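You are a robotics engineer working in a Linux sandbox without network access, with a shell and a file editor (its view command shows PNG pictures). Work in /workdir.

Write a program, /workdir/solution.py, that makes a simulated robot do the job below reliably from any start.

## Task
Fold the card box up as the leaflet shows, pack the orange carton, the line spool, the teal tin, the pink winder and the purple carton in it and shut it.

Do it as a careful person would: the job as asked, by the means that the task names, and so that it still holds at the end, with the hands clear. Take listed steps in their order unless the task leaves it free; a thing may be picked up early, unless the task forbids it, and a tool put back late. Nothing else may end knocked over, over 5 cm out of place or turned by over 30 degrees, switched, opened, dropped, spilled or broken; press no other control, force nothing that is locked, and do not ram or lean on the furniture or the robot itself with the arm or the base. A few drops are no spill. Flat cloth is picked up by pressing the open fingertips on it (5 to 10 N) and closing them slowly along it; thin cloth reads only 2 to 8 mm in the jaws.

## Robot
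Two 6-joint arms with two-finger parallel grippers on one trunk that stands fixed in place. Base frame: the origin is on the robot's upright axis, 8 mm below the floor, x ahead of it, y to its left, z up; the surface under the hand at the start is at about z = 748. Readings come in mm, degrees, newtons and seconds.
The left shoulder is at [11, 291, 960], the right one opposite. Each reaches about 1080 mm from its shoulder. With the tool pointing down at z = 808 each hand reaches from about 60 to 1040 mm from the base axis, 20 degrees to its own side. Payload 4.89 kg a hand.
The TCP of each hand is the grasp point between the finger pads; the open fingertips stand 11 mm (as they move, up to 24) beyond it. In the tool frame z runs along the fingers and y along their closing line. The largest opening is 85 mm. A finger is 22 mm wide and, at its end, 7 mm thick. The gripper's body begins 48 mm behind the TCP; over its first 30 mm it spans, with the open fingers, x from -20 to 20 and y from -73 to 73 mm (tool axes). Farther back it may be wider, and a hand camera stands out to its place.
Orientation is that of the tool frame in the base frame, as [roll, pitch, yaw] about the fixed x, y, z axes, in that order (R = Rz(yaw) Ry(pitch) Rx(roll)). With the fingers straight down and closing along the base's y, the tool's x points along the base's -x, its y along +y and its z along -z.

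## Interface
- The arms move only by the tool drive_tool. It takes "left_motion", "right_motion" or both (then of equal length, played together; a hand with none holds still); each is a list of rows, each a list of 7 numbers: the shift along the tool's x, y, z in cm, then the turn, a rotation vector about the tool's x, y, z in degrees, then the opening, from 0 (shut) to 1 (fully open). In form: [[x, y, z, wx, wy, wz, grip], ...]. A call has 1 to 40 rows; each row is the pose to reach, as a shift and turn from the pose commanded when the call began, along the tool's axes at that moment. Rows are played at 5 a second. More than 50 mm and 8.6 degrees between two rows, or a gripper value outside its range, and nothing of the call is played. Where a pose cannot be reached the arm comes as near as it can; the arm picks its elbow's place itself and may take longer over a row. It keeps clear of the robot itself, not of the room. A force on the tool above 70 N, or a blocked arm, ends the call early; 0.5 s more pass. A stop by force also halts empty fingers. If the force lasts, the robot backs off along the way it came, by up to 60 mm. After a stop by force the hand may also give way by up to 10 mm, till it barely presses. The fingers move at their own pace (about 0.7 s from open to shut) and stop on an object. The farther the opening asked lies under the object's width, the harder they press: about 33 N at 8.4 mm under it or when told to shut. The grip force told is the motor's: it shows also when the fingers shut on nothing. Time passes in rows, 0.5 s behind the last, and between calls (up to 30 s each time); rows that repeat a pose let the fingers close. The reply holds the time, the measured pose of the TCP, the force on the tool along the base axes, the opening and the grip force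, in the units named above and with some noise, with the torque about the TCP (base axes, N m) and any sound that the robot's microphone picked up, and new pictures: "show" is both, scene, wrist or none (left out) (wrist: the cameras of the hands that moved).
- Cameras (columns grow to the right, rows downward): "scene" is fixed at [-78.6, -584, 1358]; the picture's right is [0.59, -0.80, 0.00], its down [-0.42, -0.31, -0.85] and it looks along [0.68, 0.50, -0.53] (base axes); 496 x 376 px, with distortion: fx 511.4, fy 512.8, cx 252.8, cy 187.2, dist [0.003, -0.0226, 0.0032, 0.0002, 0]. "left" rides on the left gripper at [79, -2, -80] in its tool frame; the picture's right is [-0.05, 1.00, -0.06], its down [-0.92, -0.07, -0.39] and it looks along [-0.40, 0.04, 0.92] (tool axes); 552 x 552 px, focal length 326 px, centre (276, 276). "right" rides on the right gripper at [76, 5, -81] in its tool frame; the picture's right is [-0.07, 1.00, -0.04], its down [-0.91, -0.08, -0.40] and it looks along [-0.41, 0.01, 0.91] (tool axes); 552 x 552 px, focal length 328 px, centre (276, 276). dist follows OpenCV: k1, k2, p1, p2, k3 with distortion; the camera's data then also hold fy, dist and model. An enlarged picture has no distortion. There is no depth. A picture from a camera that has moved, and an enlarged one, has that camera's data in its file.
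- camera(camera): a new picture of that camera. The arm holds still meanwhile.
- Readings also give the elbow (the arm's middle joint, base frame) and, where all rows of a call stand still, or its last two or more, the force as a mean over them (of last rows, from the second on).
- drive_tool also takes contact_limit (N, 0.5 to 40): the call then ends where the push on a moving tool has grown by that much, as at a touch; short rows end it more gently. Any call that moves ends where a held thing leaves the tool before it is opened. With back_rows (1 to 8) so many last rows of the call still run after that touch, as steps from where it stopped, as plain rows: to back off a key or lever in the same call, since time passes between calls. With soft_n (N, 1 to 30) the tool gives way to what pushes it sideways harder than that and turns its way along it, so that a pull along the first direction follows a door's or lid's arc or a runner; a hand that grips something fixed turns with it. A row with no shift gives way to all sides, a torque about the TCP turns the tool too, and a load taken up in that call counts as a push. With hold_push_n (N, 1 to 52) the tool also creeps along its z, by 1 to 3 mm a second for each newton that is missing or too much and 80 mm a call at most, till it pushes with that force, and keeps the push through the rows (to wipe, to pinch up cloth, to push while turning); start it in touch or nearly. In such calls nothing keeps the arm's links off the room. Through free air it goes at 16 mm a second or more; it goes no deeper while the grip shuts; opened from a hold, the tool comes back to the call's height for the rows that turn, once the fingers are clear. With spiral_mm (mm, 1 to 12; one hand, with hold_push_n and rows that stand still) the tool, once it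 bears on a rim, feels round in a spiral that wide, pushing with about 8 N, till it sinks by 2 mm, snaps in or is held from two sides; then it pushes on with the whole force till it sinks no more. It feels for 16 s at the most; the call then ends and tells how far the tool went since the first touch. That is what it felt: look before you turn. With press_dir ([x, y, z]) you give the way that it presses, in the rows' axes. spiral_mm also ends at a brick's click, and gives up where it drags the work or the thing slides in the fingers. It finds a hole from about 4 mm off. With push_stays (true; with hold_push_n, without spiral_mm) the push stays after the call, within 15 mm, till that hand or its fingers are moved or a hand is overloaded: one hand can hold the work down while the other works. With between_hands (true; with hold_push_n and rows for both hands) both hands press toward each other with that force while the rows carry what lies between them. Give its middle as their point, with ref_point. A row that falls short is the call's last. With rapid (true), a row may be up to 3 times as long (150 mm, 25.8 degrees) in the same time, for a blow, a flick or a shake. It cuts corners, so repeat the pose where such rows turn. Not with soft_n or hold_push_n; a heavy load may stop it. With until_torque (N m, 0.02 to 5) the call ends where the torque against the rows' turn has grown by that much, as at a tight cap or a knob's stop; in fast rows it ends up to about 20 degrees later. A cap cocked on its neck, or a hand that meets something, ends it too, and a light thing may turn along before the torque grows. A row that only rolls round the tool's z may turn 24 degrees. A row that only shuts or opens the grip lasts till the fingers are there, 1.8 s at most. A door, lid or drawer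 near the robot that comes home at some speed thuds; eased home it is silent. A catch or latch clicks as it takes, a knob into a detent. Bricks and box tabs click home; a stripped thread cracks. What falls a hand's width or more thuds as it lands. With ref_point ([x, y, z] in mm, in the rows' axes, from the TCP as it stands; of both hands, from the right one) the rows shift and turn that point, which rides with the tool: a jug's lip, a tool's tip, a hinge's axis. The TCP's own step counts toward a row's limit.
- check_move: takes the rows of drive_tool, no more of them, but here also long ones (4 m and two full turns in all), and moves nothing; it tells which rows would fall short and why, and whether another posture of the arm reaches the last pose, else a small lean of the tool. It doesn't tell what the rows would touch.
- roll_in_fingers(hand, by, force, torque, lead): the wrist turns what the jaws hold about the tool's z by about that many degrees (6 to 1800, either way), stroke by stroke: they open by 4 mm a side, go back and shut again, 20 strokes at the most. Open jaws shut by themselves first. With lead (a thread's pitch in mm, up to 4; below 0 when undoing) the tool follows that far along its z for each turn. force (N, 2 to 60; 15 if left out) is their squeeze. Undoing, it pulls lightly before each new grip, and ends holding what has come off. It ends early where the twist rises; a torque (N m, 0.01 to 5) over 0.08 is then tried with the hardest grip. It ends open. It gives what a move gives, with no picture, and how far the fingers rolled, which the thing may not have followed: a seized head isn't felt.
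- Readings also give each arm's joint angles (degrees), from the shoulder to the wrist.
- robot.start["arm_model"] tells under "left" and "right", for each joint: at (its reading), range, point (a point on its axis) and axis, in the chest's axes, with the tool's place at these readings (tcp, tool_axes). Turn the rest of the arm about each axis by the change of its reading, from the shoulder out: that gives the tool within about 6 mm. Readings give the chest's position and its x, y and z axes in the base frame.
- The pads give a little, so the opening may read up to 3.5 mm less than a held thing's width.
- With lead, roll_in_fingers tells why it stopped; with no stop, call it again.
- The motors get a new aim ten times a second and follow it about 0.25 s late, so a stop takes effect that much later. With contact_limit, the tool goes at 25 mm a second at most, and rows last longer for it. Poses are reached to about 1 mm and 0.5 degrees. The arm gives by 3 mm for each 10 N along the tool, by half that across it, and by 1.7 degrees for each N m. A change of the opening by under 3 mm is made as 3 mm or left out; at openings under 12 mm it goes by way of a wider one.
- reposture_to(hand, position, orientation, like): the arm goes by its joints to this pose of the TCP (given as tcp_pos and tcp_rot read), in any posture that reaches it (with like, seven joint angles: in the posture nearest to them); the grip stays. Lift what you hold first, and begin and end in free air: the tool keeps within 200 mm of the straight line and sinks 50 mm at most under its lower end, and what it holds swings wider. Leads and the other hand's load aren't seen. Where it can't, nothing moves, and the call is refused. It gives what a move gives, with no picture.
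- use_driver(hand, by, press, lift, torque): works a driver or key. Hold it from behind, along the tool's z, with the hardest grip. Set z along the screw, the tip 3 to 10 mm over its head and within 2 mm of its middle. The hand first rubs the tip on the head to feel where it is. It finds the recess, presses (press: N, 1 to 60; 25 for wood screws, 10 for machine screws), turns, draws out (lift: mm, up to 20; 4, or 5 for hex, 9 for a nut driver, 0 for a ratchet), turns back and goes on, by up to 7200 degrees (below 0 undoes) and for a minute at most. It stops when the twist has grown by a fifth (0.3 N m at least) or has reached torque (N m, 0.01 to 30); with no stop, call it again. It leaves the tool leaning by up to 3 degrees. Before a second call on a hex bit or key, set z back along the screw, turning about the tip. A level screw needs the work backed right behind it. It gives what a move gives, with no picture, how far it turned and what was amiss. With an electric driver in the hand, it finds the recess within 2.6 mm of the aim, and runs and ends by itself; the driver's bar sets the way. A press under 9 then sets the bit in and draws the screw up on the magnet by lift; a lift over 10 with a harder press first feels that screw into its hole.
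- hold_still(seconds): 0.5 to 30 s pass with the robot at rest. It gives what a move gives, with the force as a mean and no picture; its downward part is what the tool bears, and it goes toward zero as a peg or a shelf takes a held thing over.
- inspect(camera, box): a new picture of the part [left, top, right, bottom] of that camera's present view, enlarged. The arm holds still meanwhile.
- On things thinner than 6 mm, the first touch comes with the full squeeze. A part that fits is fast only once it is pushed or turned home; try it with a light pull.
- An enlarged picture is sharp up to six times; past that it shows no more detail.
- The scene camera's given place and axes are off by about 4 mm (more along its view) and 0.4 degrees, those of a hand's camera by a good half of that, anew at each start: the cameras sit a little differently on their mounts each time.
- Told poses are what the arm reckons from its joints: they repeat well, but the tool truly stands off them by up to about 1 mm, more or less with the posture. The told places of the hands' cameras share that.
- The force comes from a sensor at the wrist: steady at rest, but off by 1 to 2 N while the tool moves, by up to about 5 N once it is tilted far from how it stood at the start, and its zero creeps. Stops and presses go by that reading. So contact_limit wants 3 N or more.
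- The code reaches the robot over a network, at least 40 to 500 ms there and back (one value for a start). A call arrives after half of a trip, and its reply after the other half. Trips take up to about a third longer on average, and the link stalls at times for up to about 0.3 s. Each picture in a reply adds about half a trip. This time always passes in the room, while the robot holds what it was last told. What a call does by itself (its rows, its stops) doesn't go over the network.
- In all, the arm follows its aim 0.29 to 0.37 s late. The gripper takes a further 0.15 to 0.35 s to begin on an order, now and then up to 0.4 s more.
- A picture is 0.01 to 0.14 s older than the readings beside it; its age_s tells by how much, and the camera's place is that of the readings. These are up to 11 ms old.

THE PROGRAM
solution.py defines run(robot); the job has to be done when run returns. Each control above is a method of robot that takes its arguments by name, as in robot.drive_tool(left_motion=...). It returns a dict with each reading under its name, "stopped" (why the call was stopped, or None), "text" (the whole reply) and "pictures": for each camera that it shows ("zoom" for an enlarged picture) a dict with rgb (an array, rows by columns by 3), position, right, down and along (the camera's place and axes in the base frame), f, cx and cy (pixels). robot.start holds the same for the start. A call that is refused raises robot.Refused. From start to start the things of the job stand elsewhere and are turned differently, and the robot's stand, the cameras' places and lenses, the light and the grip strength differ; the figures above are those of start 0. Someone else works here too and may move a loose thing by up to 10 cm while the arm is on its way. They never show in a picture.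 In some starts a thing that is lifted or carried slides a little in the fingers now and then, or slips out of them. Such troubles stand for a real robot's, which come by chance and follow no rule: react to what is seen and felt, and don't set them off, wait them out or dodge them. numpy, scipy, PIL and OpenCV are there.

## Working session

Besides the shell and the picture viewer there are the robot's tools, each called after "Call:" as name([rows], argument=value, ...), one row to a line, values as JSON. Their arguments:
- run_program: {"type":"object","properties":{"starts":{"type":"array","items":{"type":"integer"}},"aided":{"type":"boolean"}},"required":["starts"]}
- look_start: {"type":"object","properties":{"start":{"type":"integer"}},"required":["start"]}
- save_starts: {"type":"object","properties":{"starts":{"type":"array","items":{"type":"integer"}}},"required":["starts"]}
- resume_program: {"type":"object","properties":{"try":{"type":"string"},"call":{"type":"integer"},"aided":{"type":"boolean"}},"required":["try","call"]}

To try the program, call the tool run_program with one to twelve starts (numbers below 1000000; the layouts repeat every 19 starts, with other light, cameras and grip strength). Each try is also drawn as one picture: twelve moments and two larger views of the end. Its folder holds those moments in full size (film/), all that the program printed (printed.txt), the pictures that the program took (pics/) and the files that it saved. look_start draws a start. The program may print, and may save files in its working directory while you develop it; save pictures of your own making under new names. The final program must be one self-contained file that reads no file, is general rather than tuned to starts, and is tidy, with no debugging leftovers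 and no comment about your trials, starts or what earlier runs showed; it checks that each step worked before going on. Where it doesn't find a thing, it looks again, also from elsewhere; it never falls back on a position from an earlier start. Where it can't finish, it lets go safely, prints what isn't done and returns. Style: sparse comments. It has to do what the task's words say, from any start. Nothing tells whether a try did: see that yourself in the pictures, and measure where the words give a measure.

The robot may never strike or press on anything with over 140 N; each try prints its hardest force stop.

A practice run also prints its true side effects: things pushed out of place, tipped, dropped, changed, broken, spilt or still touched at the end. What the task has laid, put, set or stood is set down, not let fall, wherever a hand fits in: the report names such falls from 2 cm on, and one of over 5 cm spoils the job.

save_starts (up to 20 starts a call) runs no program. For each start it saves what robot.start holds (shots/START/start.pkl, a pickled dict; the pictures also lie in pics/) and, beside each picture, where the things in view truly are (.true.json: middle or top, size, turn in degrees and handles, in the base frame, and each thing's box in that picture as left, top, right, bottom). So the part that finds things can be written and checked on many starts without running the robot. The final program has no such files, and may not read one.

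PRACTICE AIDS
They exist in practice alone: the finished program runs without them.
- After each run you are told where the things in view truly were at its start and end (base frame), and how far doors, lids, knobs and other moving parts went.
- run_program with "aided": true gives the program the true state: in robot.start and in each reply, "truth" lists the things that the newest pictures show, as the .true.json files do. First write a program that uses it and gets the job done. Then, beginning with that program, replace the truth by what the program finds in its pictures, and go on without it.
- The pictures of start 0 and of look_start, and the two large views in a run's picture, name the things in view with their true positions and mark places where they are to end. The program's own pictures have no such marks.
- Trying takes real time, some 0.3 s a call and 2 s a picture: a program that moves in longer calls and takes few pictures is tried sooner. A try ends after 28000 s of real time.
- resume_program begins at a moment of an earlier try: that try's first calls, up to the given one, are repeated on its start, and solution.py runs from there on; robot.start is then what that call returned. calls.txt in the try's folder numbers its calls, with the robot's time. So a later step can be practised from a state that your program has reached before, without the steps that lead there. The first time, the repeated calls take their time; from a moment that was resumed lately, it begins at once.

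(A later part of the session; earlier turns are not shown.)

```bash
cd /workdir && sed -n 1,380p job.py
```

```text
class Bench(Arms):
    """Keeps track of the box and the things on the table, and moves them about."""

    def __init__(self, robot):
        super().__init__(robot)
        self.box, self.folds, self.things = None, {}, {}
        self.centre = vec(620, np.mean([self.pose(h)[0][1] for h in HANDS]), self.table)
        self.middle, self.sweep = BLANK_MIDDLE, 228
        self.spots = self.room = None
        self.sight = None, None
        self.lost, self.scales, self.placed, self.held = {}, {}, set(), None
        self.postures, self.slides, self.tipped, self.focus = [], [0], False, 30
        self.tries = 0

    def rest(self, *hands, aside=280, height=170):
        goals = {h: tip(self.centre + vec(-40, aside * SIGN[h], height), tool(110 * SIGN[h])) for h in hands}
        goals = {h: drawn_in(h, goal) for h, goal in goals.items() if norm(goal[0] - self.cmd[h][0]) > 20}
        if goals:
            self.travel(goals)

    def overview(self, ahead, aside, height, camera):
        """Look with both hands, one on either side of the working place."""
        views = self.look({h: tip(self.centre + vec(ahead, aside * s, height), tool(camera * s), 85)
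                           for h, s in SIGN.items()})
        self.note(views)
        return views

    def look_down(self, h, point, height, shifts=((0, 0),)):
        """Look with one hand from straight above a point, or shifted from there along the tool's axes."""
        self.rest(OTHER[h])
        # Far to the side the wrist keeps inboard of the camera, as furniture stands beside the table.
        cameras = (130, 90) if SIGN[h] * (point - self.centre)[1] > 180 else (130, 170, 210, 250, 90)
        axes = [tool(camera * SIGN[h], -15) for camera in np.roll(cameras, -self.tries)]
        poses = [(point + height * Z - R @ vec(78, 0, -80), R, 85) for R in axes]
        p, R, width = min(poses, key=lambda pose: max(stretch(h, pose), 790))
        return [self.look({h: (p + R[:, :2] @ shift * (1, 1, 0), R, width)})[0] for shift in shifts]

    def inside(self, thing):
        return "inner" in self.folds and all(abs(self.box.local(thing.foot)[:2]) < (90, 57))

    def note(self, views):
        """Remember where these views show things, on the table or on the box's floor."""
        seen = {name: thing for name, thing in find_things(views, self.table).items() if not self.inside(thing)}
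        if "back" in self.folds:
            seen.update({name: thing for name, thing in find_things(views, self.table + CARD).items()
                         if self.inside(thing)})
        self.things.update(seen)
        for name, thing in seen.items():
            self.scales.setdefault(name, thing.scale)

    def find_blank(self):
        """Find the blank, feel the table's height, and learn from the blank how the cameras sit."""
        self.centre[1] += (0, 120, -240, 120)[self.tries % 4]
        for _ in range(3):
            views = self.overview(0, 170, 390, 90)
            self.box, _ = refine(views, search(views, self.centre, [{}]), {})
            before, self.centre = self.centre, self.box.point(BLANK_MIDDLE)
            if norm(self.centre - before) < 120:
                break
        pairs = [views] + [self.overview(*how) for how in ((0, 310, 390, 90), (40, 120, 250, 40), (-60, 120, 250, 180))]
        expect(max(likeness([v], *refine([v], self.box, {})) for v in pairs[-1]) > 0.25, "the blank is not to be seen")
        heights = {h: self.feel_floor(h) + self.offset[h][2] for h in HANDS}
        self.headroom = 90
        self.table = self.centre[2] = self.box.o[2] = np.mean(list(heights.values()))
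        for h, views in zip(HANDS, zip(*pairs)):
            self.offset[h][2] = heights[h] - self.table
            self.box, _ = refine(views, self.box, {}, calibrate=True)
            expect(likeness(views, self.box, {}) > 0.75, "the views of the blank disagree")
            self.mount[h] = views[0].mount
        self.sync(HANDS)
        views = sum(pairs, [])
        self.note(views)
        self.spots, self.room = table_map(views, self.box, self.things.values())
        near, far = np.sort([norm((self.spots - BASES[h])[..., :2], axis=2) for h in HANDS], axis=0)
        merit = (np.minimum(self.room, 215) - 0.1 * norm(self.spots - self.centre, axis=2)
                 - 0.3 * np.maximum(far - 820, 0) - 0.3 * np.maximum(540 - near, 0))
        self.centre = self.spots.reshape(-1, 3)[merit.argmax()].copy()

    def feel_floor(self, h):
        R = tool(120 * SIGN[h])
        self.rest(OTHER[h])
        self.travel({h: tip(self.box.point([0, 10, 40]), R)})
        expect(self.move(h, tip(self.box.point([0, 10, -35]), R), step=2, contact_limit=5), "no table was felt")
        return self.fingertip(h)[2] - CARD

    def fit_box(self, view, frame):
        """Take over the box's place, and the posture of its back wall and lid, if a view bears them out."""
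        if self.postures:
            fits = [refine([view], Frame(frame.point(slide * Y), frame.yaw), {**self.folds, **posture}, free=posture)
                    for posture, slide in product(self.postures, self.slides)]
            frame, folds = max(fits, key=lambda fit: likeness([view], *fit))
            found = likeness([view], frame, folds) > 0.4
        else:
            flat = [name for name, (R, _) in placements(frame, self.folds).items() if R[2, 2] > 0.99]
            frame, folds = refine([view], frame, self.folds, flat)
            found = likeness([view], frame, folds, LID) > 0.6
        if found:
            self.box, self.folds = frame, folds
        return found

    def locate(self, h):
        """Look at the box where it should be, and look for it if it is not there."""
        if self.sight[0] is self.last:
            return self.sight[1]
        if self.tipped:
            self.lay_down(h)
        frame = self.box
        for _ in range(2):
            view, = self.look_down(h, frame.point([0, self.focus, 0]), 310)
            if self.fit_box(view, frame):
                self.note([view])
                self.sight = self.last, view
                return view
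            shapes = [{**self.folds, **posture} for posture in self.postures or [{}]]
            frame = search([view, *self.overview(0, 170, 390, 90)], self.box.point(BLANK_MIDDLE), shapes)
        raise Missed("the box is not to be seen")

    def lay_down(self, h):
        """Rock the box from its lid back onto its floor."""
        R = tool(180)
        self.rest(OTHER[h])
        self.travel({h: self.box.tip([-20, 36, 60], R)})
        self.move(h, self.box.tip([-20, 34, CARD], R), step=5, contact_limit=5)
        self.tipped = False

    def pinch(self, h, point, R):
        """Take a wall of the box by its faces, coming along the fingers."""
        self.travel({h: self.box.tip(point - 45 * R[:, 2], R, 30)})
        self.lower(h, self.box.tip(point, R, 30))
        self.move(h, self.box.tip(point, R), wait=4)
        expect(0.8 < self.width(h) < 6, "the wall is not in the fingers")

    def let_go(self, h):
        p, R, _ = self.cmd[h]
        self.move(h, (p, R, 30), wait=3)
        self.move(h, (p - 45 * R[:, 2], R, 30), step=20)

    def turn_box(self, h, yaw):
        """Slide the box by a side wall to the working place, turned to this bearing; give a view of it there."""
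        for _ in range(6):
            view = self.locate(h)
            if self.clear_space():
                continue
            start, turn = self.box.point(self.middle), wrap(yaw - self.box.yaw)
            if abs(turn) < 10 and norm(start - self.centre) < 25:
                return view
            frames = [Frame(start + (self.centre - start) * t - rz(self.box.yaw + turn * t) @ self.middle,
                            self.box.yaw + turn * t) for t in np.linspace(0, 1, int(abs(turn) / 7) + 2)]
            ways = []
            for h, s, camera in product(HANDS, (1, -1), (90, -90)):
                grip = vec(91.5 * s, 15, 27), tool(camera)
                poses = [frame.tip(grip[0] + 1.5 * Z, grip[1]) for frame in frames]
                count = ([reaches(h, pose) for pose in poses] + [False]).index(False)
                if self.folds.get(("side", s)) and count > 1:
                    ways.append((count - max(stretch(h, p) for p in poses[:count]) / 1000, h, grip, poses[:count]))
            expect(ways, "no hand reaches the box's wall")
            _, h, grip, poses = max(ways, key=lambda way: way[0])
            self.rest(OTHER[h])
            self.pinch(h, *grip)
            self.move(h, *poses, step=15)
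            self.things = {name: thing for name, thing in self.things.items() if not self.inside(thing)}
            self.box = frames[len(poses) - 1]
            self.let_go(h)
        raise Missed("the box does not come into place")

    def lane(self, points):
        """The nearest points on the way from the box's middle to the working place."""
        start = self.box.point(self.middle)
        way = self.centre - start
        return start + np.clip((points - start) @ way / (way @ way + 1), 0, 1)[..., None] * way

    def clear_space(self):
        """Set aside the things that lie where the box has to turn; tell whether there were any."""
        names = [name for name, thing in self.things.items()
                 if not self.inside(thing) and thing.gap(self.lane(thing.foot)) < self.sweep]
        for name in names:
            self.attempt(self.set_aside, name)
        return bool(names)

    def set_aside(self, name):
        thing, grip = self.approach(name)
        spot = self.free_spot(thing, grip.hand, self.sweep + 8)
        self.grasp(thing, grip)
        self.carry(grip, *self.detour(thing.foot, spot), spot)
        self.set_down(grip, thing.at(spot, thing.yaw))

    def free_spot(self, thing, h, margin):
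        """The nearest place on the bare table that leaves this margin around the box's middle."""
        span = norm((self.spots - BASES[h])[..., :2], axis=2)
        lacks = [margin + thing.radius - norm(self.spots - self.lane(self.spots), axis=2),
                 max(thing.radius + 25, 65) - self.room, 380 - span, span - 840,
                 *(thing.radius + 32 - other.gap(self.spots) for other in self.others(thing))]
        cost = norm(self.spots - thing.foot, axis=2) + 30 * np.maximum(lacks, 0).sum(0)
        return self.spots.reshape(-1, 3)[cost.argmin()]

    def glances(self, h, place):
        """Views for a search: first from above where a thing was last, then from all around."""
        yield self.look_down(h, place, 310)
        for stand in (0, 170, 390, 90), (0, 330, 330, 90), (-90, 230, 300, 170), (40, 230, 300, 45), (0, 330, 330, 250):
            yield self.overview(*stand)

    def nearer_hand(self, point):
        return min(HANDS, key=lambda h: norm(point - BASES[h]))

    def seek(self, name):
        """Find a thing in whatever posture, and measure that from three sides."""
        last = vec(*self.lost.get(name, self.box.o)[:2], self.table)
        parts, tried = (LINE, SPOOL) if name == SPOOL else (name,), []
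        for views in self.glances(self.nearer_hand(last), last):
            places = [thing.foot + 20 * Z for thing in find_things(views, self.table).values() if thing.name == name]
            for part in parts:
                places += sorted((place for view in views for place, _ in patches(view, part, self.table)),
                                 key=lambda place: norm(place - last))
            for place in places:
                on_table = self.room[norm(self.spots - place, axis=2) < 35].any()
                if on_table and all(norm(place - other) > 30 for other in tried):
                    tried.append(place)
                    close = self.look_down(self.nearer_hand(place), place, 235, ((-25, 80), (70, 0), (-25, -80)))
                    thing = lying_flat(close, name, self.table + CARD / 2)
                    for part in parts:
                        thing = thing or fit_solid(close, part, place, self.scales.get(name, 1))
                    thing = thing or find_things(close, self.table).get(name)
                    if thing:
                        return thing
        raise Missed(f"the {name} is not to be seen")

    def recover(self, name):
        """Find a thing again; if it leans or stands on edge, lay it flat on the table."""
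        for _ in range(4):
            found = self.seek(name)
            thing = self.things[name] = found.at(vec(*found.foot[:2], self.table), found.yaw)
            thing.foot[2] += CARD * self.inside(thing)
            if isinstance(found, Askew):
                if abs(found.axes[2, 2]) < 0.7:
                    thing.width, thing.height = thing.height, thing.width
                if thing.height > 29 or found.middle[2] > thing.foot[2] + thing.height / 2 + 6.5:
                    self.lay_flat(found)
                    continue
            self.lost.pop(name, None)
            return thing
        raise Missed(f"the {name} does not lie flat")

    def where(self, name):
        return self.recover(name) if name in self.lost or name not in self.things else self.things[name]

    def lay_flat(self, thing):
        grip = self.hover(thing)
        h, R = grip.hand, grip.R
        spot = self.free_spot(thing, h, self.sweep + 8)
        face = thing.axes[:, 2] @ R
        lean = np.clip(wrap(np.degrees(np.arctan2(face[0], face[2])), 180), -38, 38) * (abs(face[1]) < 0.7)
        level = min((tool(camera * SIGN[h], lean) for camera in range(80, 250, 20)),
                    key=lambda R: abs(stretch(h, tip(spot, R)) - 450))
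        depth = (thing.points @ R @ level[2]).max()
        self.grasp(thing, grip)
        self.carry(grip, *self.detour(thing.foot, spot), spot)
        self.carry(grip._replace(R=level), spot)
        self.set_down(grip._replace(R=level, height=depth - 12), thing.at(spot, thing.yaw))
        self.lost[thing.name] = spot

    def others(self, thing):
        return [other for other in self.things.values() if other.name != thing.name]

    def detour(self, start, end):
        """Points that lead a carried thing around the raised lid."""
        a, b = self.box.local([start, end])
        if not self.postures or max(a[1], b[1]) < 60:
            return []
        side = np.copysign(1, max(a[0], b[0], key=abs))
        return self.box.point([(side * max(side * p[0], 175), min(p[1], 260), 0) for p in (a, b)])

    def plan_grip(self, thing):
        """The grip that leaves the fingers most room; it leans only where no upright hand reaches."""
        best = -np.inf, None
        for h, (camera, across, drawback), play, lean in product(HANDS, thing.holds(), (10, 7, 4), (0, 10, 20, 30)):
            toward = np.cross(Z, BASES[h] - thing.foot)
            R, opening = rot(toward / norm(toward), lean) @ tool(camera), min(across + 2 * play, 85)
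            height = max(thing.waist, 2 + abs(R[2, :2]) @ (11, opening / 2 + 7))
            if reaches(h, tip(thing.foot + height * Z, R, opening)):
                room = self.room_at(thing.foot + height * Z + finger_spots(camera, opening), thing, self.inside(thing))
                strain = (abs(wrap(camera - 150 * SIGN[h])) + SIGN[h] * (self.centre - thing.foot)[1]) / 60
                merit = 3 * room + play / 2 - strain - lean - height - drawback
                best = max(best, (merit, Grip(h, R, across, opening, height, room)), key=lambda way: way[0])
        expect(best[1], f"no hand reaches the {thing.name}")
        return best[1]

    def room_at(self, points, thing, inside):
        """How clear sets of points are of the box's walls and the other things, up to what is enough."""
        x, y, z = np.moveaxis(self.box.local(points), -1, 0)
        if inside:
            walls = np.minimum.reduce([90 - abs(x), 52 + y, np.clip(46 - abs(x), 54 - y, 66 - y)])
        else:
            walls = np.maximum(abs(x) - 94, abs(y) - 61)
        gaps = [np.maximum(other.gap(points), z - 25) for other in self.others(thing)]
        return np.minimum(np.min([np.maximum(walls, z - 41), *gaps], axis=(0, -1)), 4)

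    def hover(self, thing):
        grip = self.plan_grip(thing)
        self.rest(OTHER[grip.hand])
        self.look({grip.hand: tip(thing.foot + (grip.height + 68) * Z, grip.R, 85)})
        return grip

    def approach(self, name):
        """Bring a hand over a thing and look at it from there; look around if it is gone."""
        for _ in range(5):
            if name in self.lost or name not in self.things:
                thing = self.recover(name)
                return thing, self.hover(thing)
            h = self.hover(self.things[name]).hand
            before = self.things.pop(name).foot
            self.note([self.view(h)])
            thing = self.things.get(name)
            if not thing:
                self.lost[name] = before
            elif norm(thing.foot - before) < 40:
                grip, self.scales[name] = self.plan_grip(thing), thing.scale
                return thing, grip if grip.hand == h else self.hover(thing)
        raise Missed(f"the {name} does not stay in one place")

    def grasp(self, thing, grip):
        """Close on a thing no harder than it takes, and lift it."""
        h, R, point = grip.hand, grip.R, thing.foot + grip.height * Z
        self.lost[thing.name] = thing.foot
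        self.move(h, tip(point + 58 * Z, R, grip.opening), tip(point + 38 * Z, R, grip.opening), step=20)
        self.lower(h, tip(point, R, grip.opening))
        for squeeze in np.arange(4.5 if thing.name in (ORANGE, PURPLE) else 3, 16, 3.1):
            self.move(h, tip(point, R, grip.across - squeeze), wait=3)
            if self.last[h + "_finger_force"] > 7.5:
                break
        self.held = thing.name, h
        self.carry(grip, thing.foot)

    def carry(self, grip, *spots, **options):
        h, z = grip.hand, self.table + CARRY_HEIGHT + grip.height
        self.move(h, *[tip([x, y, z], grip.R, self.cmd[h][2]) for x, y, _ in spots], step=25, wait=1, **options)
        expect(self.last[h + "_finger_force"] > 4, "nothing is in the fingers")
        self.sync([h])

    def set_down(self, grip, thing):
        """Lower the held thing into place and let go. If it bears too high, its posture counts as unknown."""
        h, R, point = grip.hand, grip.R, thing.foot + grip.height * Z
        self.move(h, tip(point + 38 * Z, R, self.cmd[h][2]), step=12)
        self.move(h, tip(point - 3 * Z, R, self.cmd[h][2]), step=3, contact_limit=5)
        self.things[thing.name], self.lost[thing.name], self.held = thing, thing.foot, None
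        if self.fingertip(h)[2] < point[2] + 5:
            del self.lost[thing.name]
        self.move(h, tip(self.fingertip(h), R, self.width(h) + 6), wait=3)
        self.move(h, tip(point + 53 * Z, R, self.cmd[h][2]), step=12)

    def retreat(self):
        """Set down and let go of whatever is held or pressed, and raise the hands."""
        if self.held:
            self.lost[self.held[0]], self.held = self.fingertip(self.held[1]), None
        for h, _ in product(sorted(HANDS, key=lambda h: self.force(h)[2]), range(3)):
            if self.fingertip(h)[2] < self.table + 135:
                try:
                    self.sync([h])
                    p, R, width = self.cmd[h]
                    if self.width(h) > 14 and self.last[h + "_finger_force"] > 4 and self.force(h)[2] < 10:
                        self.move(h, (p - (self.fingertip(h)[2] - self.table) * Z, R, width), step=3, contact_limit=5)
                    p, width = self.pose(h)[0], self.width(h) + 8
                    self.move(h, (p, R, width), wait=3)
                    self.move(h, drawn_in(h, (vec(*p[:2], self.table + 190), R, width)), step=12)
                except (Missed, self.robot.Refused):
                    continue

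    def attempt(self, step, *args):
        for self.tries in range(6):
            try:
                return step(*args)
            except (Missed, self.robot.Refused) as trouble:
                complaint, self.sight = str(trouble), (None, None)
                print(f"Setback: {complaint}.")
                self.retreat()
        raise Missed(complaint)


class Crease:
```

```bash
cd /workdir && sed -n 380,826p job.py
```

```text
class Crease:
    """A panel that lies on the table: a point on its crease, the bearing away from that, and its depth."""

    def __init__(self, box, point, bearing, depth):
        self.box, self.point, self.bearing, self.depth = box, vec(*point, 0), bearing, depth
        self.out = vec(cos(bearing), sin(bearing), 0)

    def at(self, r, z, lean=0):
        """The pose with the shut fingertips' leading edge r outside the crease and z over the table."""
        R = tool(self.bearing, lean)
        return self.box.tip(self.point + r * self.out + z * Z + 11 * R[:, 0], R)

    def rub(self, angle, push, drag):
        """Press on the panel's cut edge and drag it upward, by aiming as far past it as the arm gives."""
        drag *= min(1, angle / 15)
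        return self.at(self.depth * cos(angle) - 0.4 * (push * cos(angle) + drag * sin(angle)),
                       self.depth * sin(angle) + 0.33 * (drag * cos(angle) - push * sin(angle)), 0.13 * push)

    def face(self, angle, r, lean):
        """Bear on the panel's outer face."""
        return self.at(r * cos(angle) + 1.5 * sin(angle), 1.5 + r * sin(angle) - 1.5 * cos(angle), lean)

    def scoop(self, angle, r, lean, under):
        """Let the panel's edge rest on the side of the leaning fingers."""
        z = max(r * sin(angle) - under * cos(lean), 22 * sin(lean))
        return self.at(r * cos(angle) - under * sin(lean), z, lean)


class Job(Bench):
    """The leaflet's steps. Card springs back by about half, so free folds are made far past square."""

    def hold(self, h, spot, camera, lean=20, width=30):
        """Hold the card down on the table with parted fingertips."""
        self.travel({h: self.box.tip([*spot, 50], tool(camera, lean), width)})
        self.press(h, spot, camera, lean, width)

    def press(self, h, spot, camera, lean=20, width=30):
        R, z = tool(camera, lean), CARD + 11 * sin(lean)
        self.lower(h, self.box.tip([*spot, z + 7], R, width))
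        self.move(h, self.box.tip([*spot, z - 19.5], R, width), step=5)
        expect(self.force(h)[2] > 20, "the card is not held down")

    def hold_lid(self, h):
        """Hold the lid flat; if it was raised, that tips the tray up."""
        s = SIGN[h]
        arc = [self.box.tip(HINGE + rot(X, a) @ vec(35 * s, 115, 0) + vec(0, -22, 5), tool(90 - 90 * s, 20), 30)
               for a in np.linspace(self.folds.get("back", 0) + 14, 7, 7)]
        self.travel({h: arc[0]})
        self.tipped = True
        self.move(h, *arc, step=10)
        self.press(h, (35 * s, 152), 90 - 90 * s)

    def prise(self, h, panel, angle, push, drag):
        """Start a fold by lifting the panel's edge off the table, unless it is off already."""
        d = panel.depth
        self.travel({h: panel.at(d + 8, 50)})
        for push in push * vec(1, 1.25, 1.5):
            self.move(h, panel.at(d + 8, 6), step=20)
            idle = self.force(h)
            self.move(h, panel.at(d + 7, 0), panel.at(d + 3, 0), panel.rub(0, push, drag), step=3)
            flat = (self.force(h) - idle) @ panel.box.R @ panel.out > 5
            if flat:
                panel.point += panel.out * ((panel.box.local(self.fingertip(h)) - panel.point) @ panel.out - 11 - d)
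            self.move(h, *[panel.rub(a, push, drag) for a in range(0, angle + 1, 5)], step=4)
            lifted = norm(self.force(h) - idle) > 4
            self.move(h, panel.at(d + 8, d * sin(angle) + 4), step=12)
            if lifted or not flat:
                return
        raise Missed("the panel's edge does not come off the table")

    def overfold(self, h, panel, seconds, lean):
        d = panel.depth
        self.prise(h, panel, 60, 19, 4.2)
        self.move(h, panel.at(d + 8, 20, 15), panel.at(d + 4, 7, 15),
                  *[panel.face(a, 0.73 * d, np.interp(a, (120, 165), (15, lean))) for a in np.linspace(15, 167.5, 19)],
                  step=8)
        self.pause(seconds)
        self.move(h, *[panel.face(a, 0.73 * d, lean) for a in np.linspace(151, 70, 6)], panel.at(28, 58), step=15)

    def hands_at(self, s):
        """The hand that folds a side; the other one holds the floor down."""
        h = LEFT if s * sin(self.box.yaw) > 0 else RIGHT
        sign = -SIGN[h]
        away = sign * np.clip(sign * wrap(self.box.yaw + 90 + 90 * s), 55, 150)
        self.rest(h)
        self.hold(OTHER[h], (-35 * s, 0), away - self.box.yaw)
        return h

    def square_up(self, h):
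        return self.turn_box(h, 90 * np.sign(sin(self.box.yaw)))

    def raise_side(self):
        raised = [s for s in (1, -1) if self.folds.get(("side", s))]
        if raised:
            self.square_up(RIGHT)
        else:
            self.locate(RIGHT)
            if self.clear_space():
                self.locate(RIGHT)
        s = -raised[0] if raised else 1 if cos(self.box.yaw) < 0 else -1
        h = self.hands_at(s)
        self.overfold(h, Crease(self.box, (91.5 * s, 0), 90 - 90 * s, 38), 8, 15)
        self.release(OTHER[h])
        side, *_ = self.measure(h, {("side", s): 93, ("back ear", s): -38, ("front ear", s): -38})
        if side < 86:
            self.folds["side", s] = 0
            raise Missed("the side does not stay up")

    def turn_ears(self, s):
        self.square_up(RIGHT)
        h = self.hands_at(s)
        R = tool(90 - 90 * s)
        for end in (1, -1):
            def bear(angle, z=6):
                along, normal = vec(-sin(angle), cos(angle), 0), vec(cos(angle), sin(angle), 0)
                half = max(abs(normal) @ (11, 6.5, 0), abs(normal) @ (7, 12.5, 0))
                return self.box.tip(vec(s, end, 1) * (vec(92.5, 56, z) + 31 * along + (half + 1.5) * normal), R)

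            self.travel({h: bear(-62, 50)})
            self.move(h, bear(-62, 9), step=20)
            # The fingers rise on the way, to lift the ear over the slot in the floor.
            self.move(h, *[bear(a, np.interp(a, (55, 112, 160), (5, 16, 7))) for a in np.linspace(-48, 168, 16)],
                      step=12, wait=12)
            self.move(h, *[bear(a) for a in np.linspace(153, 75, 6)], bear(75, 55), step=25)
        self.right_side(h, s)
        self.release(OTHER[h])
        angles = self.measure(h, {("side", s): 90, ("back ear", s): 90, ("front ear", s): 90})
        expect(min(angles) > 83, "an ear does not stay in")

    def right_side(self, h, s):
        side = Crease(self.box, (91.5 * s, 0), 90 - 90 * s, 38)
        self.move(h, side.at(25, 55), side.at(22, 26), step=40)
        self.move(h, side.at(0, 26), step=5)
        self.move(h, side.at(8, 26), side.at(16, 26), side.at(25, 60), step=20)

    def raise_front(self):
        self.turn_box(RIGHT, -10)
        self.rest(RIGHT)
        self.hold(LEFT, (0, 20), 90, 30, 50)
        self.headroom, self.clicked = 130, False
        edge = Crease(self.box, (0, -98), -90, 42.5)
        self.prise(RIGHT, edge, 50, 16, 5)
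        wall = Crease(self.box, (0, edge.point[1] + 39), -90, 81.5)
        self.move(RIGHT, wall.at(90, 20, 10), wall.at(86, 4.5, 10), step=12)
        self.move(RIGHT, *[wall.scoop(7 + 28 * t, 78 - 3 * t, 10 + 25 * t, 6 + 6 * t) for t in np.linspace(0, 1, 8)],
                  *[wall.face(a, 70, 35) for a in range(40, 101, 10)], step=7)
        self.move(RIGHT, *[wall.at(1.5 * cos(a) - 35 * sin(a), 40.5 + 35 * cos(a) + 1.5 * sin(a), 35 - a / 5)
                           for a in range(30, 81, 10)], step=7)
        self.move(RIGHT, wall.at(-10, 75, 25), wall.at(55, 80, 25), step=20)
        self.release(LEFT)
        self.folds.update(front=47, top=25)
        expect(likeness([self.locate(RIGHT)], self.box, {}, ["inner"]) < 0.4, "the front wall still lies flat")

    def tuck_front(self):
        """The right hand bends the wall's top over and keeps it so, while the left one tucks the inner wall in."""
        wall = Crease(self.box, (0, -59.8), -90, 81.5)
        self.travel({RIGHT: wall.at(75, 80, 33)})
        self.hold(LEFT, (0, 20), 90, 30, 50)

        def top(a, b):
            return wall.at(38.2 * cos(a) + 11 * cos(a + b) + 1.5 * sin(a + b),
                           1.5 + 38.2 * sin(a) + 11 * sin(a + b) - 1.5 * cos(a + b), 33)

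        self.move(RIGHT, wall.at(55, 45, 33), *[top(a, 25) for a in range(40, 91, 10)], top(90, 40), top(90, 57),
                  step=8)
        self.move(RIGHT, self.box.tip([0, -58.1, 29.5], tool(-90, 33)), step=3)
        expect(self.force(RIGHT)[2] > 12, "the front wall does not stand")
        self.release(LEFT, 45)
        inner = Crease(self.box, (0, -59.8), 90, 37)

        def tuck(a, r, deeper=0.0):
            return inner.at(6.3 + r * sin(a) + 1.5 * cos(a) - deeper * cos(20),
                            39 + max(a - 82, 0) / 10 - r * cos(a) + 1.5 * sin(a) + deeper * sin(20), 20)

        self.move(LEFT, inner.at(60, 80, 20), inner.at(24, 80, 20), step=20, wait=2)
        self.move(LEFT, *[tuck(a, 36.8, 6 + (a - 70) / 12) for a in range(130, 69, -10)], step=6)
        self.move(LEFT, *[tuck(a, 31) for a in range(60, 29, -10)], step=5)
        for y, z in (8, 14.5), (-2, 14.5), (-8, 14.5), (-14, 14.5), (-10, 7), (2, 12), (-16, 12), (-14, 4):
            if not self.clicked:
                self.move(LEFT, inner.at(y, z, 20), step=2)
        self.move(LEFT, inner.at(18, 12, 20), inner.at(40, 50, 20), step=5)
        self.rest(LEFT)
        self.release(RIGHT)

    def roll_front(self):
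        if not self.clicked:
            self.turn_box(RIGHT, -10)
            self.tuck_front()
        expect(self.clicked, "the front wall's tabs do not click home")
        self.folds.update(dict.fromkeys(["front", "top", "inner", *product(("side", "front ear"), (1, -1))], 90))
        self.locate(RIGHT)
        self.travel({RIGHT: self.box.tip([0, -56.5, 55], tool(-90))})
        self.move(RIGHT, self.box.tip([0, -56.5, 31], tool(-90)), step=4, wait=5)
        expect(self.force(RIGHT)[2] > 12 and self.fingertip(RIGHT)[2] < self.table + 43, "the front wall is not rolled")
        self.middle, self.sweep = vec(0, 80, 0), 183
        self.centre[0] -= np.clip(0.3 * (self.centre[0] - 650), -40, 40)

    def raise_back(self):
        """Crease the back wall by tipping the tray up over the lid, which is held flat."""
        def grip(angle):
            lean = np.interp(angle, (0, 70, 97), (-30, 40, 52))
            return HINGE + rot(X, -angle) @ vec(-91.5, -44, 11.5), tool(90, lean)

        self.turn_box(RIGHT, 45)
        tilt = 0.8 * self.folds.get("back", 0)
        self.rest(RIGHT)
        self.headroom, self.focus, self.postures = 170, 75, [{"back": a} for a in range(0, 50, 12)]
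        self.hold_lid(LEFT)
        self.pinch(RIGHT, *grip(tilt))
        self.move(RIGHT, *[self.box.tip(*grip(a)) for a in np.linspace(tilt + 5, 97, 19)], wait=2)
        self.move(RIGHT, *[self.box.tip(*grip(a)) for a in np.linspace(90, 42, 8)])
        self.let_go(RIGHT)
        self.release(LEFT)
        self.locate(RIGHT)
        expect(self.folds["back"] > 26, "the back wall does not stay up")

    def fold_wing(self, h):
        s = SIGN[h]
        self.turn_box(RIGHT, 45)
        self.rest(h)
        self.hold_lid(OTHER[h])
        self.overfold(h, Crease(self.box, (87 * s, 158), 90 - 90 * s, 30), 3, 0)
        self.release(OTHER[h])
        wing, = self.measure(RIGHT, {("wing", s): 91})
        expect(wing > 85, "the lid's wing does not stay in")
        self.folds["wing", s] = 91

    def fold_flap(self):
        """Take the flap by its faces and bend it over, with the lid bearing on the table."""
        def grip(back, slope):
            return HINGE + rot(X, back) @ vec(0, 146.3, 0) + rot(X, slope) @ (12 * Y), rot(X, slope - 90) @ tool(180)

        self.focus, self.sight = 125, (None, None)
        self.turn_box(RIGHT, 45)
        flap, = self.measure(RIGHT, {"flap": 0})
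        back = self.folds["back"]
        self.rest(LEFT, aside=400, height=300)
        self.pinch(RIGHT, *grip(back, back + max(flap, 10)))
        way = [self.box.tip(*grip(*angles)) for angles in np.linspace((back, back + max(flap, 10)), (1.5, 80), 8)]
        self.tipped = True
        self.move(RIGHT, *way, *[self.box.tip(*grip(1.5, a)) for a in np.linspace(87, 130, 7)], wait=3)
        self.move(RIGHT, *[self.box.tip(*grip(*angles)) for angles in np.linspace((1.5, 95), (back, back + 64), 7)])
        self.let_go(RIGHT)
        self.tipped = False
        flap, = self.measure(RIGHT, {"flap": 64})
        expect(flap > 50, "the lid's flap does not stay in")
        self.focus, self.postures = 30, [{"back": self.folds["back"]}]

    def measure(self, h, meant):
        """Look at the box and tell at what angles the panels stand that are meant to stand so."""
        self.folds.update(meant)
        view = self.locate(h)
        for name in meant:
            self.folds[name] = fold_angle(view, self.box, self.folds, name)
        return [self.folds[name] for name in meant]

    def breadth(self, name):
        return SIZES[name][1] * self.scales.get(name, 1)

    def span(self, name):
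        """From where to where a packed thing reaches along the box."""
        thing = self.where(name)
        turn = thing.yaw - self.box.yaw
        half = thing.radius if thing.round else (abs(thing.length * cos(turn)) + abs(thing.width * sin(turn))) / 2
        return self.box.local(thing.foot)[0] + vec(-half, half)

    def slot(self, thing):
        """Where a thing goes: the long carton along the back, the others in a row before it."""
        half = thing.width / 2
        if thing.name == ORANGE:
            return thing.length / 2 - 79, 48 - half
        if thing.name == SPOOL:
            return half - 73, -12
        if thing.name == TIN:
            return self.span(SPOOL)[1] + 19 + half, -12
        if thing.name == WINDER:
            return 73 - half, 2
        return (self.span(TIN)[1] + self.span(WINDER)[0]) / 2, -9

    def berth(self, thing, across):
        """A thing's slot, or the nearest place where it and the fingers fit: the spot and the camera's bearing."""
        slot, usual = vec(*self.slot(thing), CARD), 0 if thing.name in (ORANGE, PURPLE) else 90
        spots, ways = grid(slot, 140, 80, 2).reshape(-1, 3), []
        for camera in usual, 90 - usual:
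            ring = solid(SPOOL, 0.04)[::2] * (1, 1, 0)
            body = ring if thing.round else ring / abs(ring).max(1, keepdims=True)
            body = body * (thing.length, thing.width, 0) / 2 @ rz(camera + 90 * (thing.name == PURPLE))
            points = spots[:, None] + np.r_[body, finger_spots(camera, across + 2)]
            room = np.minimum(self.room_at(self.box.point(points), thing, True), 51 - spots[:, 1] - body[:, 1].max())
            merit = np.minimum(room, 2) - norm(spots - slot, axis=1) / 100 - 0.3 * (camera != usual)
            ways.append((merit.max(), camera, spots[merit.argmax()]))
        _, camera, spot = max(ways, key=lambda way: way[0])
        return self.box.point(spot), camera

    def nudge(self, h, name, way, to):
        """Push a packed thing along the box with shut fingers, till its near edge is there."""
        x, y = self.span(name)[int(way < 0)] - 16 * way, self.box.local(self.things[name].foot)[1]
        fingers, R = vec(x, y, 7) + finger_spots(90, 0), tool(-90)
        if (to - x) * way < 17 or self.room_at(self.box.point(fingers), self.things[name], True) < -3:
            return
        self.rest(OTHER[h])
        self.travel({h: self.box.tip([x, y, 45], R)})
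        self.lower(h, self.box.tip([x, y, 7], R))
        self.move(h, self.box.tip([to - 12.5 * way, y, 7], R), step=4)
        self.move(h, self.box.tip([to - 15 * way, y, 7], R), self.box.tip([to - 15 * way, y, 50], R), step=15)
        self.things[name].foot += self.box.R[:, 0] * (to - x - 16 * way)
        self.locate(h)

    def make_room(self, h):
        """Push the row's things apart to leave a gap for the last one."""
        row = self.breadth(SPOOL) + self.breadth(TIN)
        for _ in range(4):
            left, right = self.span(TIN)[1], self.span(WINDER)[0]
            lack = self.breadth(PURPLE) + 8 - (right - left)
            if lack < 3:
                return
            if left > row - 78:
                self.nudge(h, TIN, -1, max(left - lack, row - 81))
            else:
                self.nudge(h, WINDER, 1, min(right + lack, 83 - self.breadth(WINDER)))

    def pack(self, name):
        h = LEFT
        self.locate(h)
        for _ in range(3):
            thing = self.where(name)
            if self.inside(thing):
                off = abs(self.box.local(thing.foot)[:2] - self.slot(thing))
                straight = thing.round or abs(wrap(thing.yaw - self.box.yaw - 90 * (name != ORANGE), 180)) < 12
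                if name in self.placed or straight and all(off < (8, 20)) or self.plan_grip(thing).room < 2:
                    break
            h = self.put_in(name)
        expect(self.inside(self.where(name)), f"the {name} is not in the box")
        if name == TIN:
            row = sum(map(self.breadth, (SPOOL, TIN)))
            self.nudge(h, TIN, -1, row - np.clip(row + self.breadth(PURPLE) + self.breadth(WINDER) - 64, 72, 81))

    def put_in(self, name):
        if name == PURPLE and not self.inside(self.where(name)):
            self.make_room(LEFT)
        thing, grip = self.approach(name)
        h = grip.hand
        spot, camera = self.berth(thing, grip.across)
        self.placed.discard(name)
        self.grasp(thing, grip)
        grip = grip._replace(R=self.box.R @ tool(-90 if camera else 90 + 90 * SIGN[h]))
        self.carry(grip, *self.detour(thing.foot, spot), spot, show="wrist")
        below = self.fingertip(h) - grip.height * Z
        held = find_things([self.view(h)], below[2]).get(name)
        if held and norm(held.foot - below) < 25:
            spot -= grip.R[:, 0] * ((held.foot - below) @ grip.R[:, 0])
        self.set_down(grip, thing.at(spot, self.box.yaw + camera + 90 * (name == PURPLE)))
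        self.placed.add(name)
        self.locate(h)
        return h

    def shut(self):
        contents = find_things([self.locate(LEFT)], self.table + CARD)
        if self.folds["back"] < 72 or len(contents) > 1:
            for name in SIZES:
                if name in self.things and not self.inside(self.things[name]):
                    self.attempt(self.pack, name)
            self.turn_box(LEFT, -10)
            self.postures = [dict(back=a, lid=b) for a, b in ((88, 92), (52, 53), (50, 28), (36, 25), (38, 0))]
            self.slides, self.headroom = [0, -14, -28, -42], 195
            self.tuck_lid()
        else:
            self.travel({LEFT: self.box.tip([0, 0, 75], tool(90, 30))})
        self.rest(RIGHT)
        self.move(LEFT, *[self.box.tip([0, y, 70], tool(90, 30)) for y in (-2, -48)], step=15)
        self.move(LEFT, self.box.tip([0, -50, 45], tool(90, 30)), step=3)
        # Seen from behind, a lid that stands ajar hides the front wall.
        view, = self.look({LEFT: self.box.tip([0, 120, 175], tool(90, 27), 85)})
        expect(self.fit_box(view, self.box) and self.folds["back"] > 78
               and likeness([view], self.box, {**self.folds, "back": 87, "lid": 93}, ("front", "top")) > 0.5,
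               "the lid does not stay shut")
        self.rest(*HANDS)

    def tuck_lid(self):
        """The left hand brings the lid over and holds its back edge, while the right one leads the flap in."""
        front, back = tool(-90, 33), tool(90, 30)
        at = self.box.tip

        def push(wall, lid, r, under=0):
            p = HINGE + rot(X, wall) @ (38 * Y) + rot(X, wall + lid) @ vec(0, r, -1.5)
            return at(p + 11 * back[:, 0] + under * back[:, 2], back)

        def guide(y, z):
            return Crease(self.box, (0, 0), -90, 0).at(1 - y, z, 10)

        def flap(lid, fold):
            a = 90 + lid + fold
            return guide(59 - 108.3 * sin(lid) + 16 * cos(a) + 1.5 * sin(a),
                         39.5 + 108.3 * cos(lid) + 16 * sin(a) - 1.5 * cos(a))

        self.rest(RIGHT)
        self.travel({LEFT: at([0, 225, 50], back)})
        self.travel({RIGHT: at([0, -61, 52], front)})
        self.move(RIGHT, at([0, -58.5, 32], front), step=4)
        expect(self.force(RIGHT)[2] > 10, "the front wall is not held")
        self.move(LEFT, *[push(a, 0, 108, 14) for a in range(25, 56, 10)], *[push(a, 0, 94) for a in range(60, 91, 10)],
                  step=15)
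        self.move(LEFT, *[push(90, a, 94 - a / 2) for a in np.linspace(7, 55, 8)], step=10)
        self.move(LEFT, *[push(90, a, 70) for a in (40, 20, 0, -20)], push(50, 20, 12), step=20)
        self.move(LEFT, *[push(a, 25, 12) for a in range(55, 91, 7)], push(90, 42, 11), push(90, 58, 11), step=6)
        self.move(LEFT, at([0, 57.3, 30.5], back), step=3)
        expect(self.force(LEFT)[2] > 10, "the lid is not held")
        self.move(RIGHT, at([0, -66, 50], front), guide(-80, 70), guide(-65, 125), guide(-27, 125), step=20)
        self.move(RIGHT, flap(52, 30), flap(56, 45), flap(59, 65), step=8)
        self.move(RIGHT, flap(62, 85), flap(66, 103), step=3)
        self.move(RIGHT, flap(75, 108), step=3)
        self.move(RIGHT, guide(-46, 36), step=3)
        self.move(LEFT, at([0, 60, 52], back), at([0, 30, 70], back), at([0, 0, 68], back), step=15)
        self.move(LEFT, at([0, 0, 54], back), step=3)
        self.move(RIGHT, guide(-50, 45), guide(-60, 46), guide(-80, 60), step=4)
        idle = self.force(LEFT)[2]
        self.move(LEFT, at([0, -2, 47], back), step=2)
        expect(self.force(LEFT)[2] < idle + 6.5, "the flap does not go in")

    def steps(self):
        return [("find the blank", self.find_blank),
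                ("raise the first side", self.raise_side),
                ("raise the second side", self.raise_side),
                ("turn two ears in", self.turn_ears, 1),
                ("turn the other ears in", self.turn_ears, -1),
                ("raise the front wall", self.raise_front),
                ("roll the front wall", self.roll_front),
                ("raise the back wall", self.raise_back),
                ("fold one wing of the lid in", self.fold_wing, RIGHT),
                ("fold the other wing in", self.fold_wing, LEFT),
                ("fold the lid's flap in", self.fold_flap),
                ("turn the box for packing", self.turn_box, LEFT, -90),
                *[(f"pack the {name}", self.pack, name) for name in SIZES],
                ("shut the lid", self.shut)]


def run(robot):
    job = Job(robot)
    steps = job.steps()
    for done, (_, *step) in enumerate(steps):
        try:
            job.attempt(*step)
        except Exception as trouble:
            job.retreat()
            print(f"Stopped: {trouble}. Not done: {', '.join(name for name, *_ in steps[done:])}.")
            return
    print("The box is folded, packed and shut.")
```

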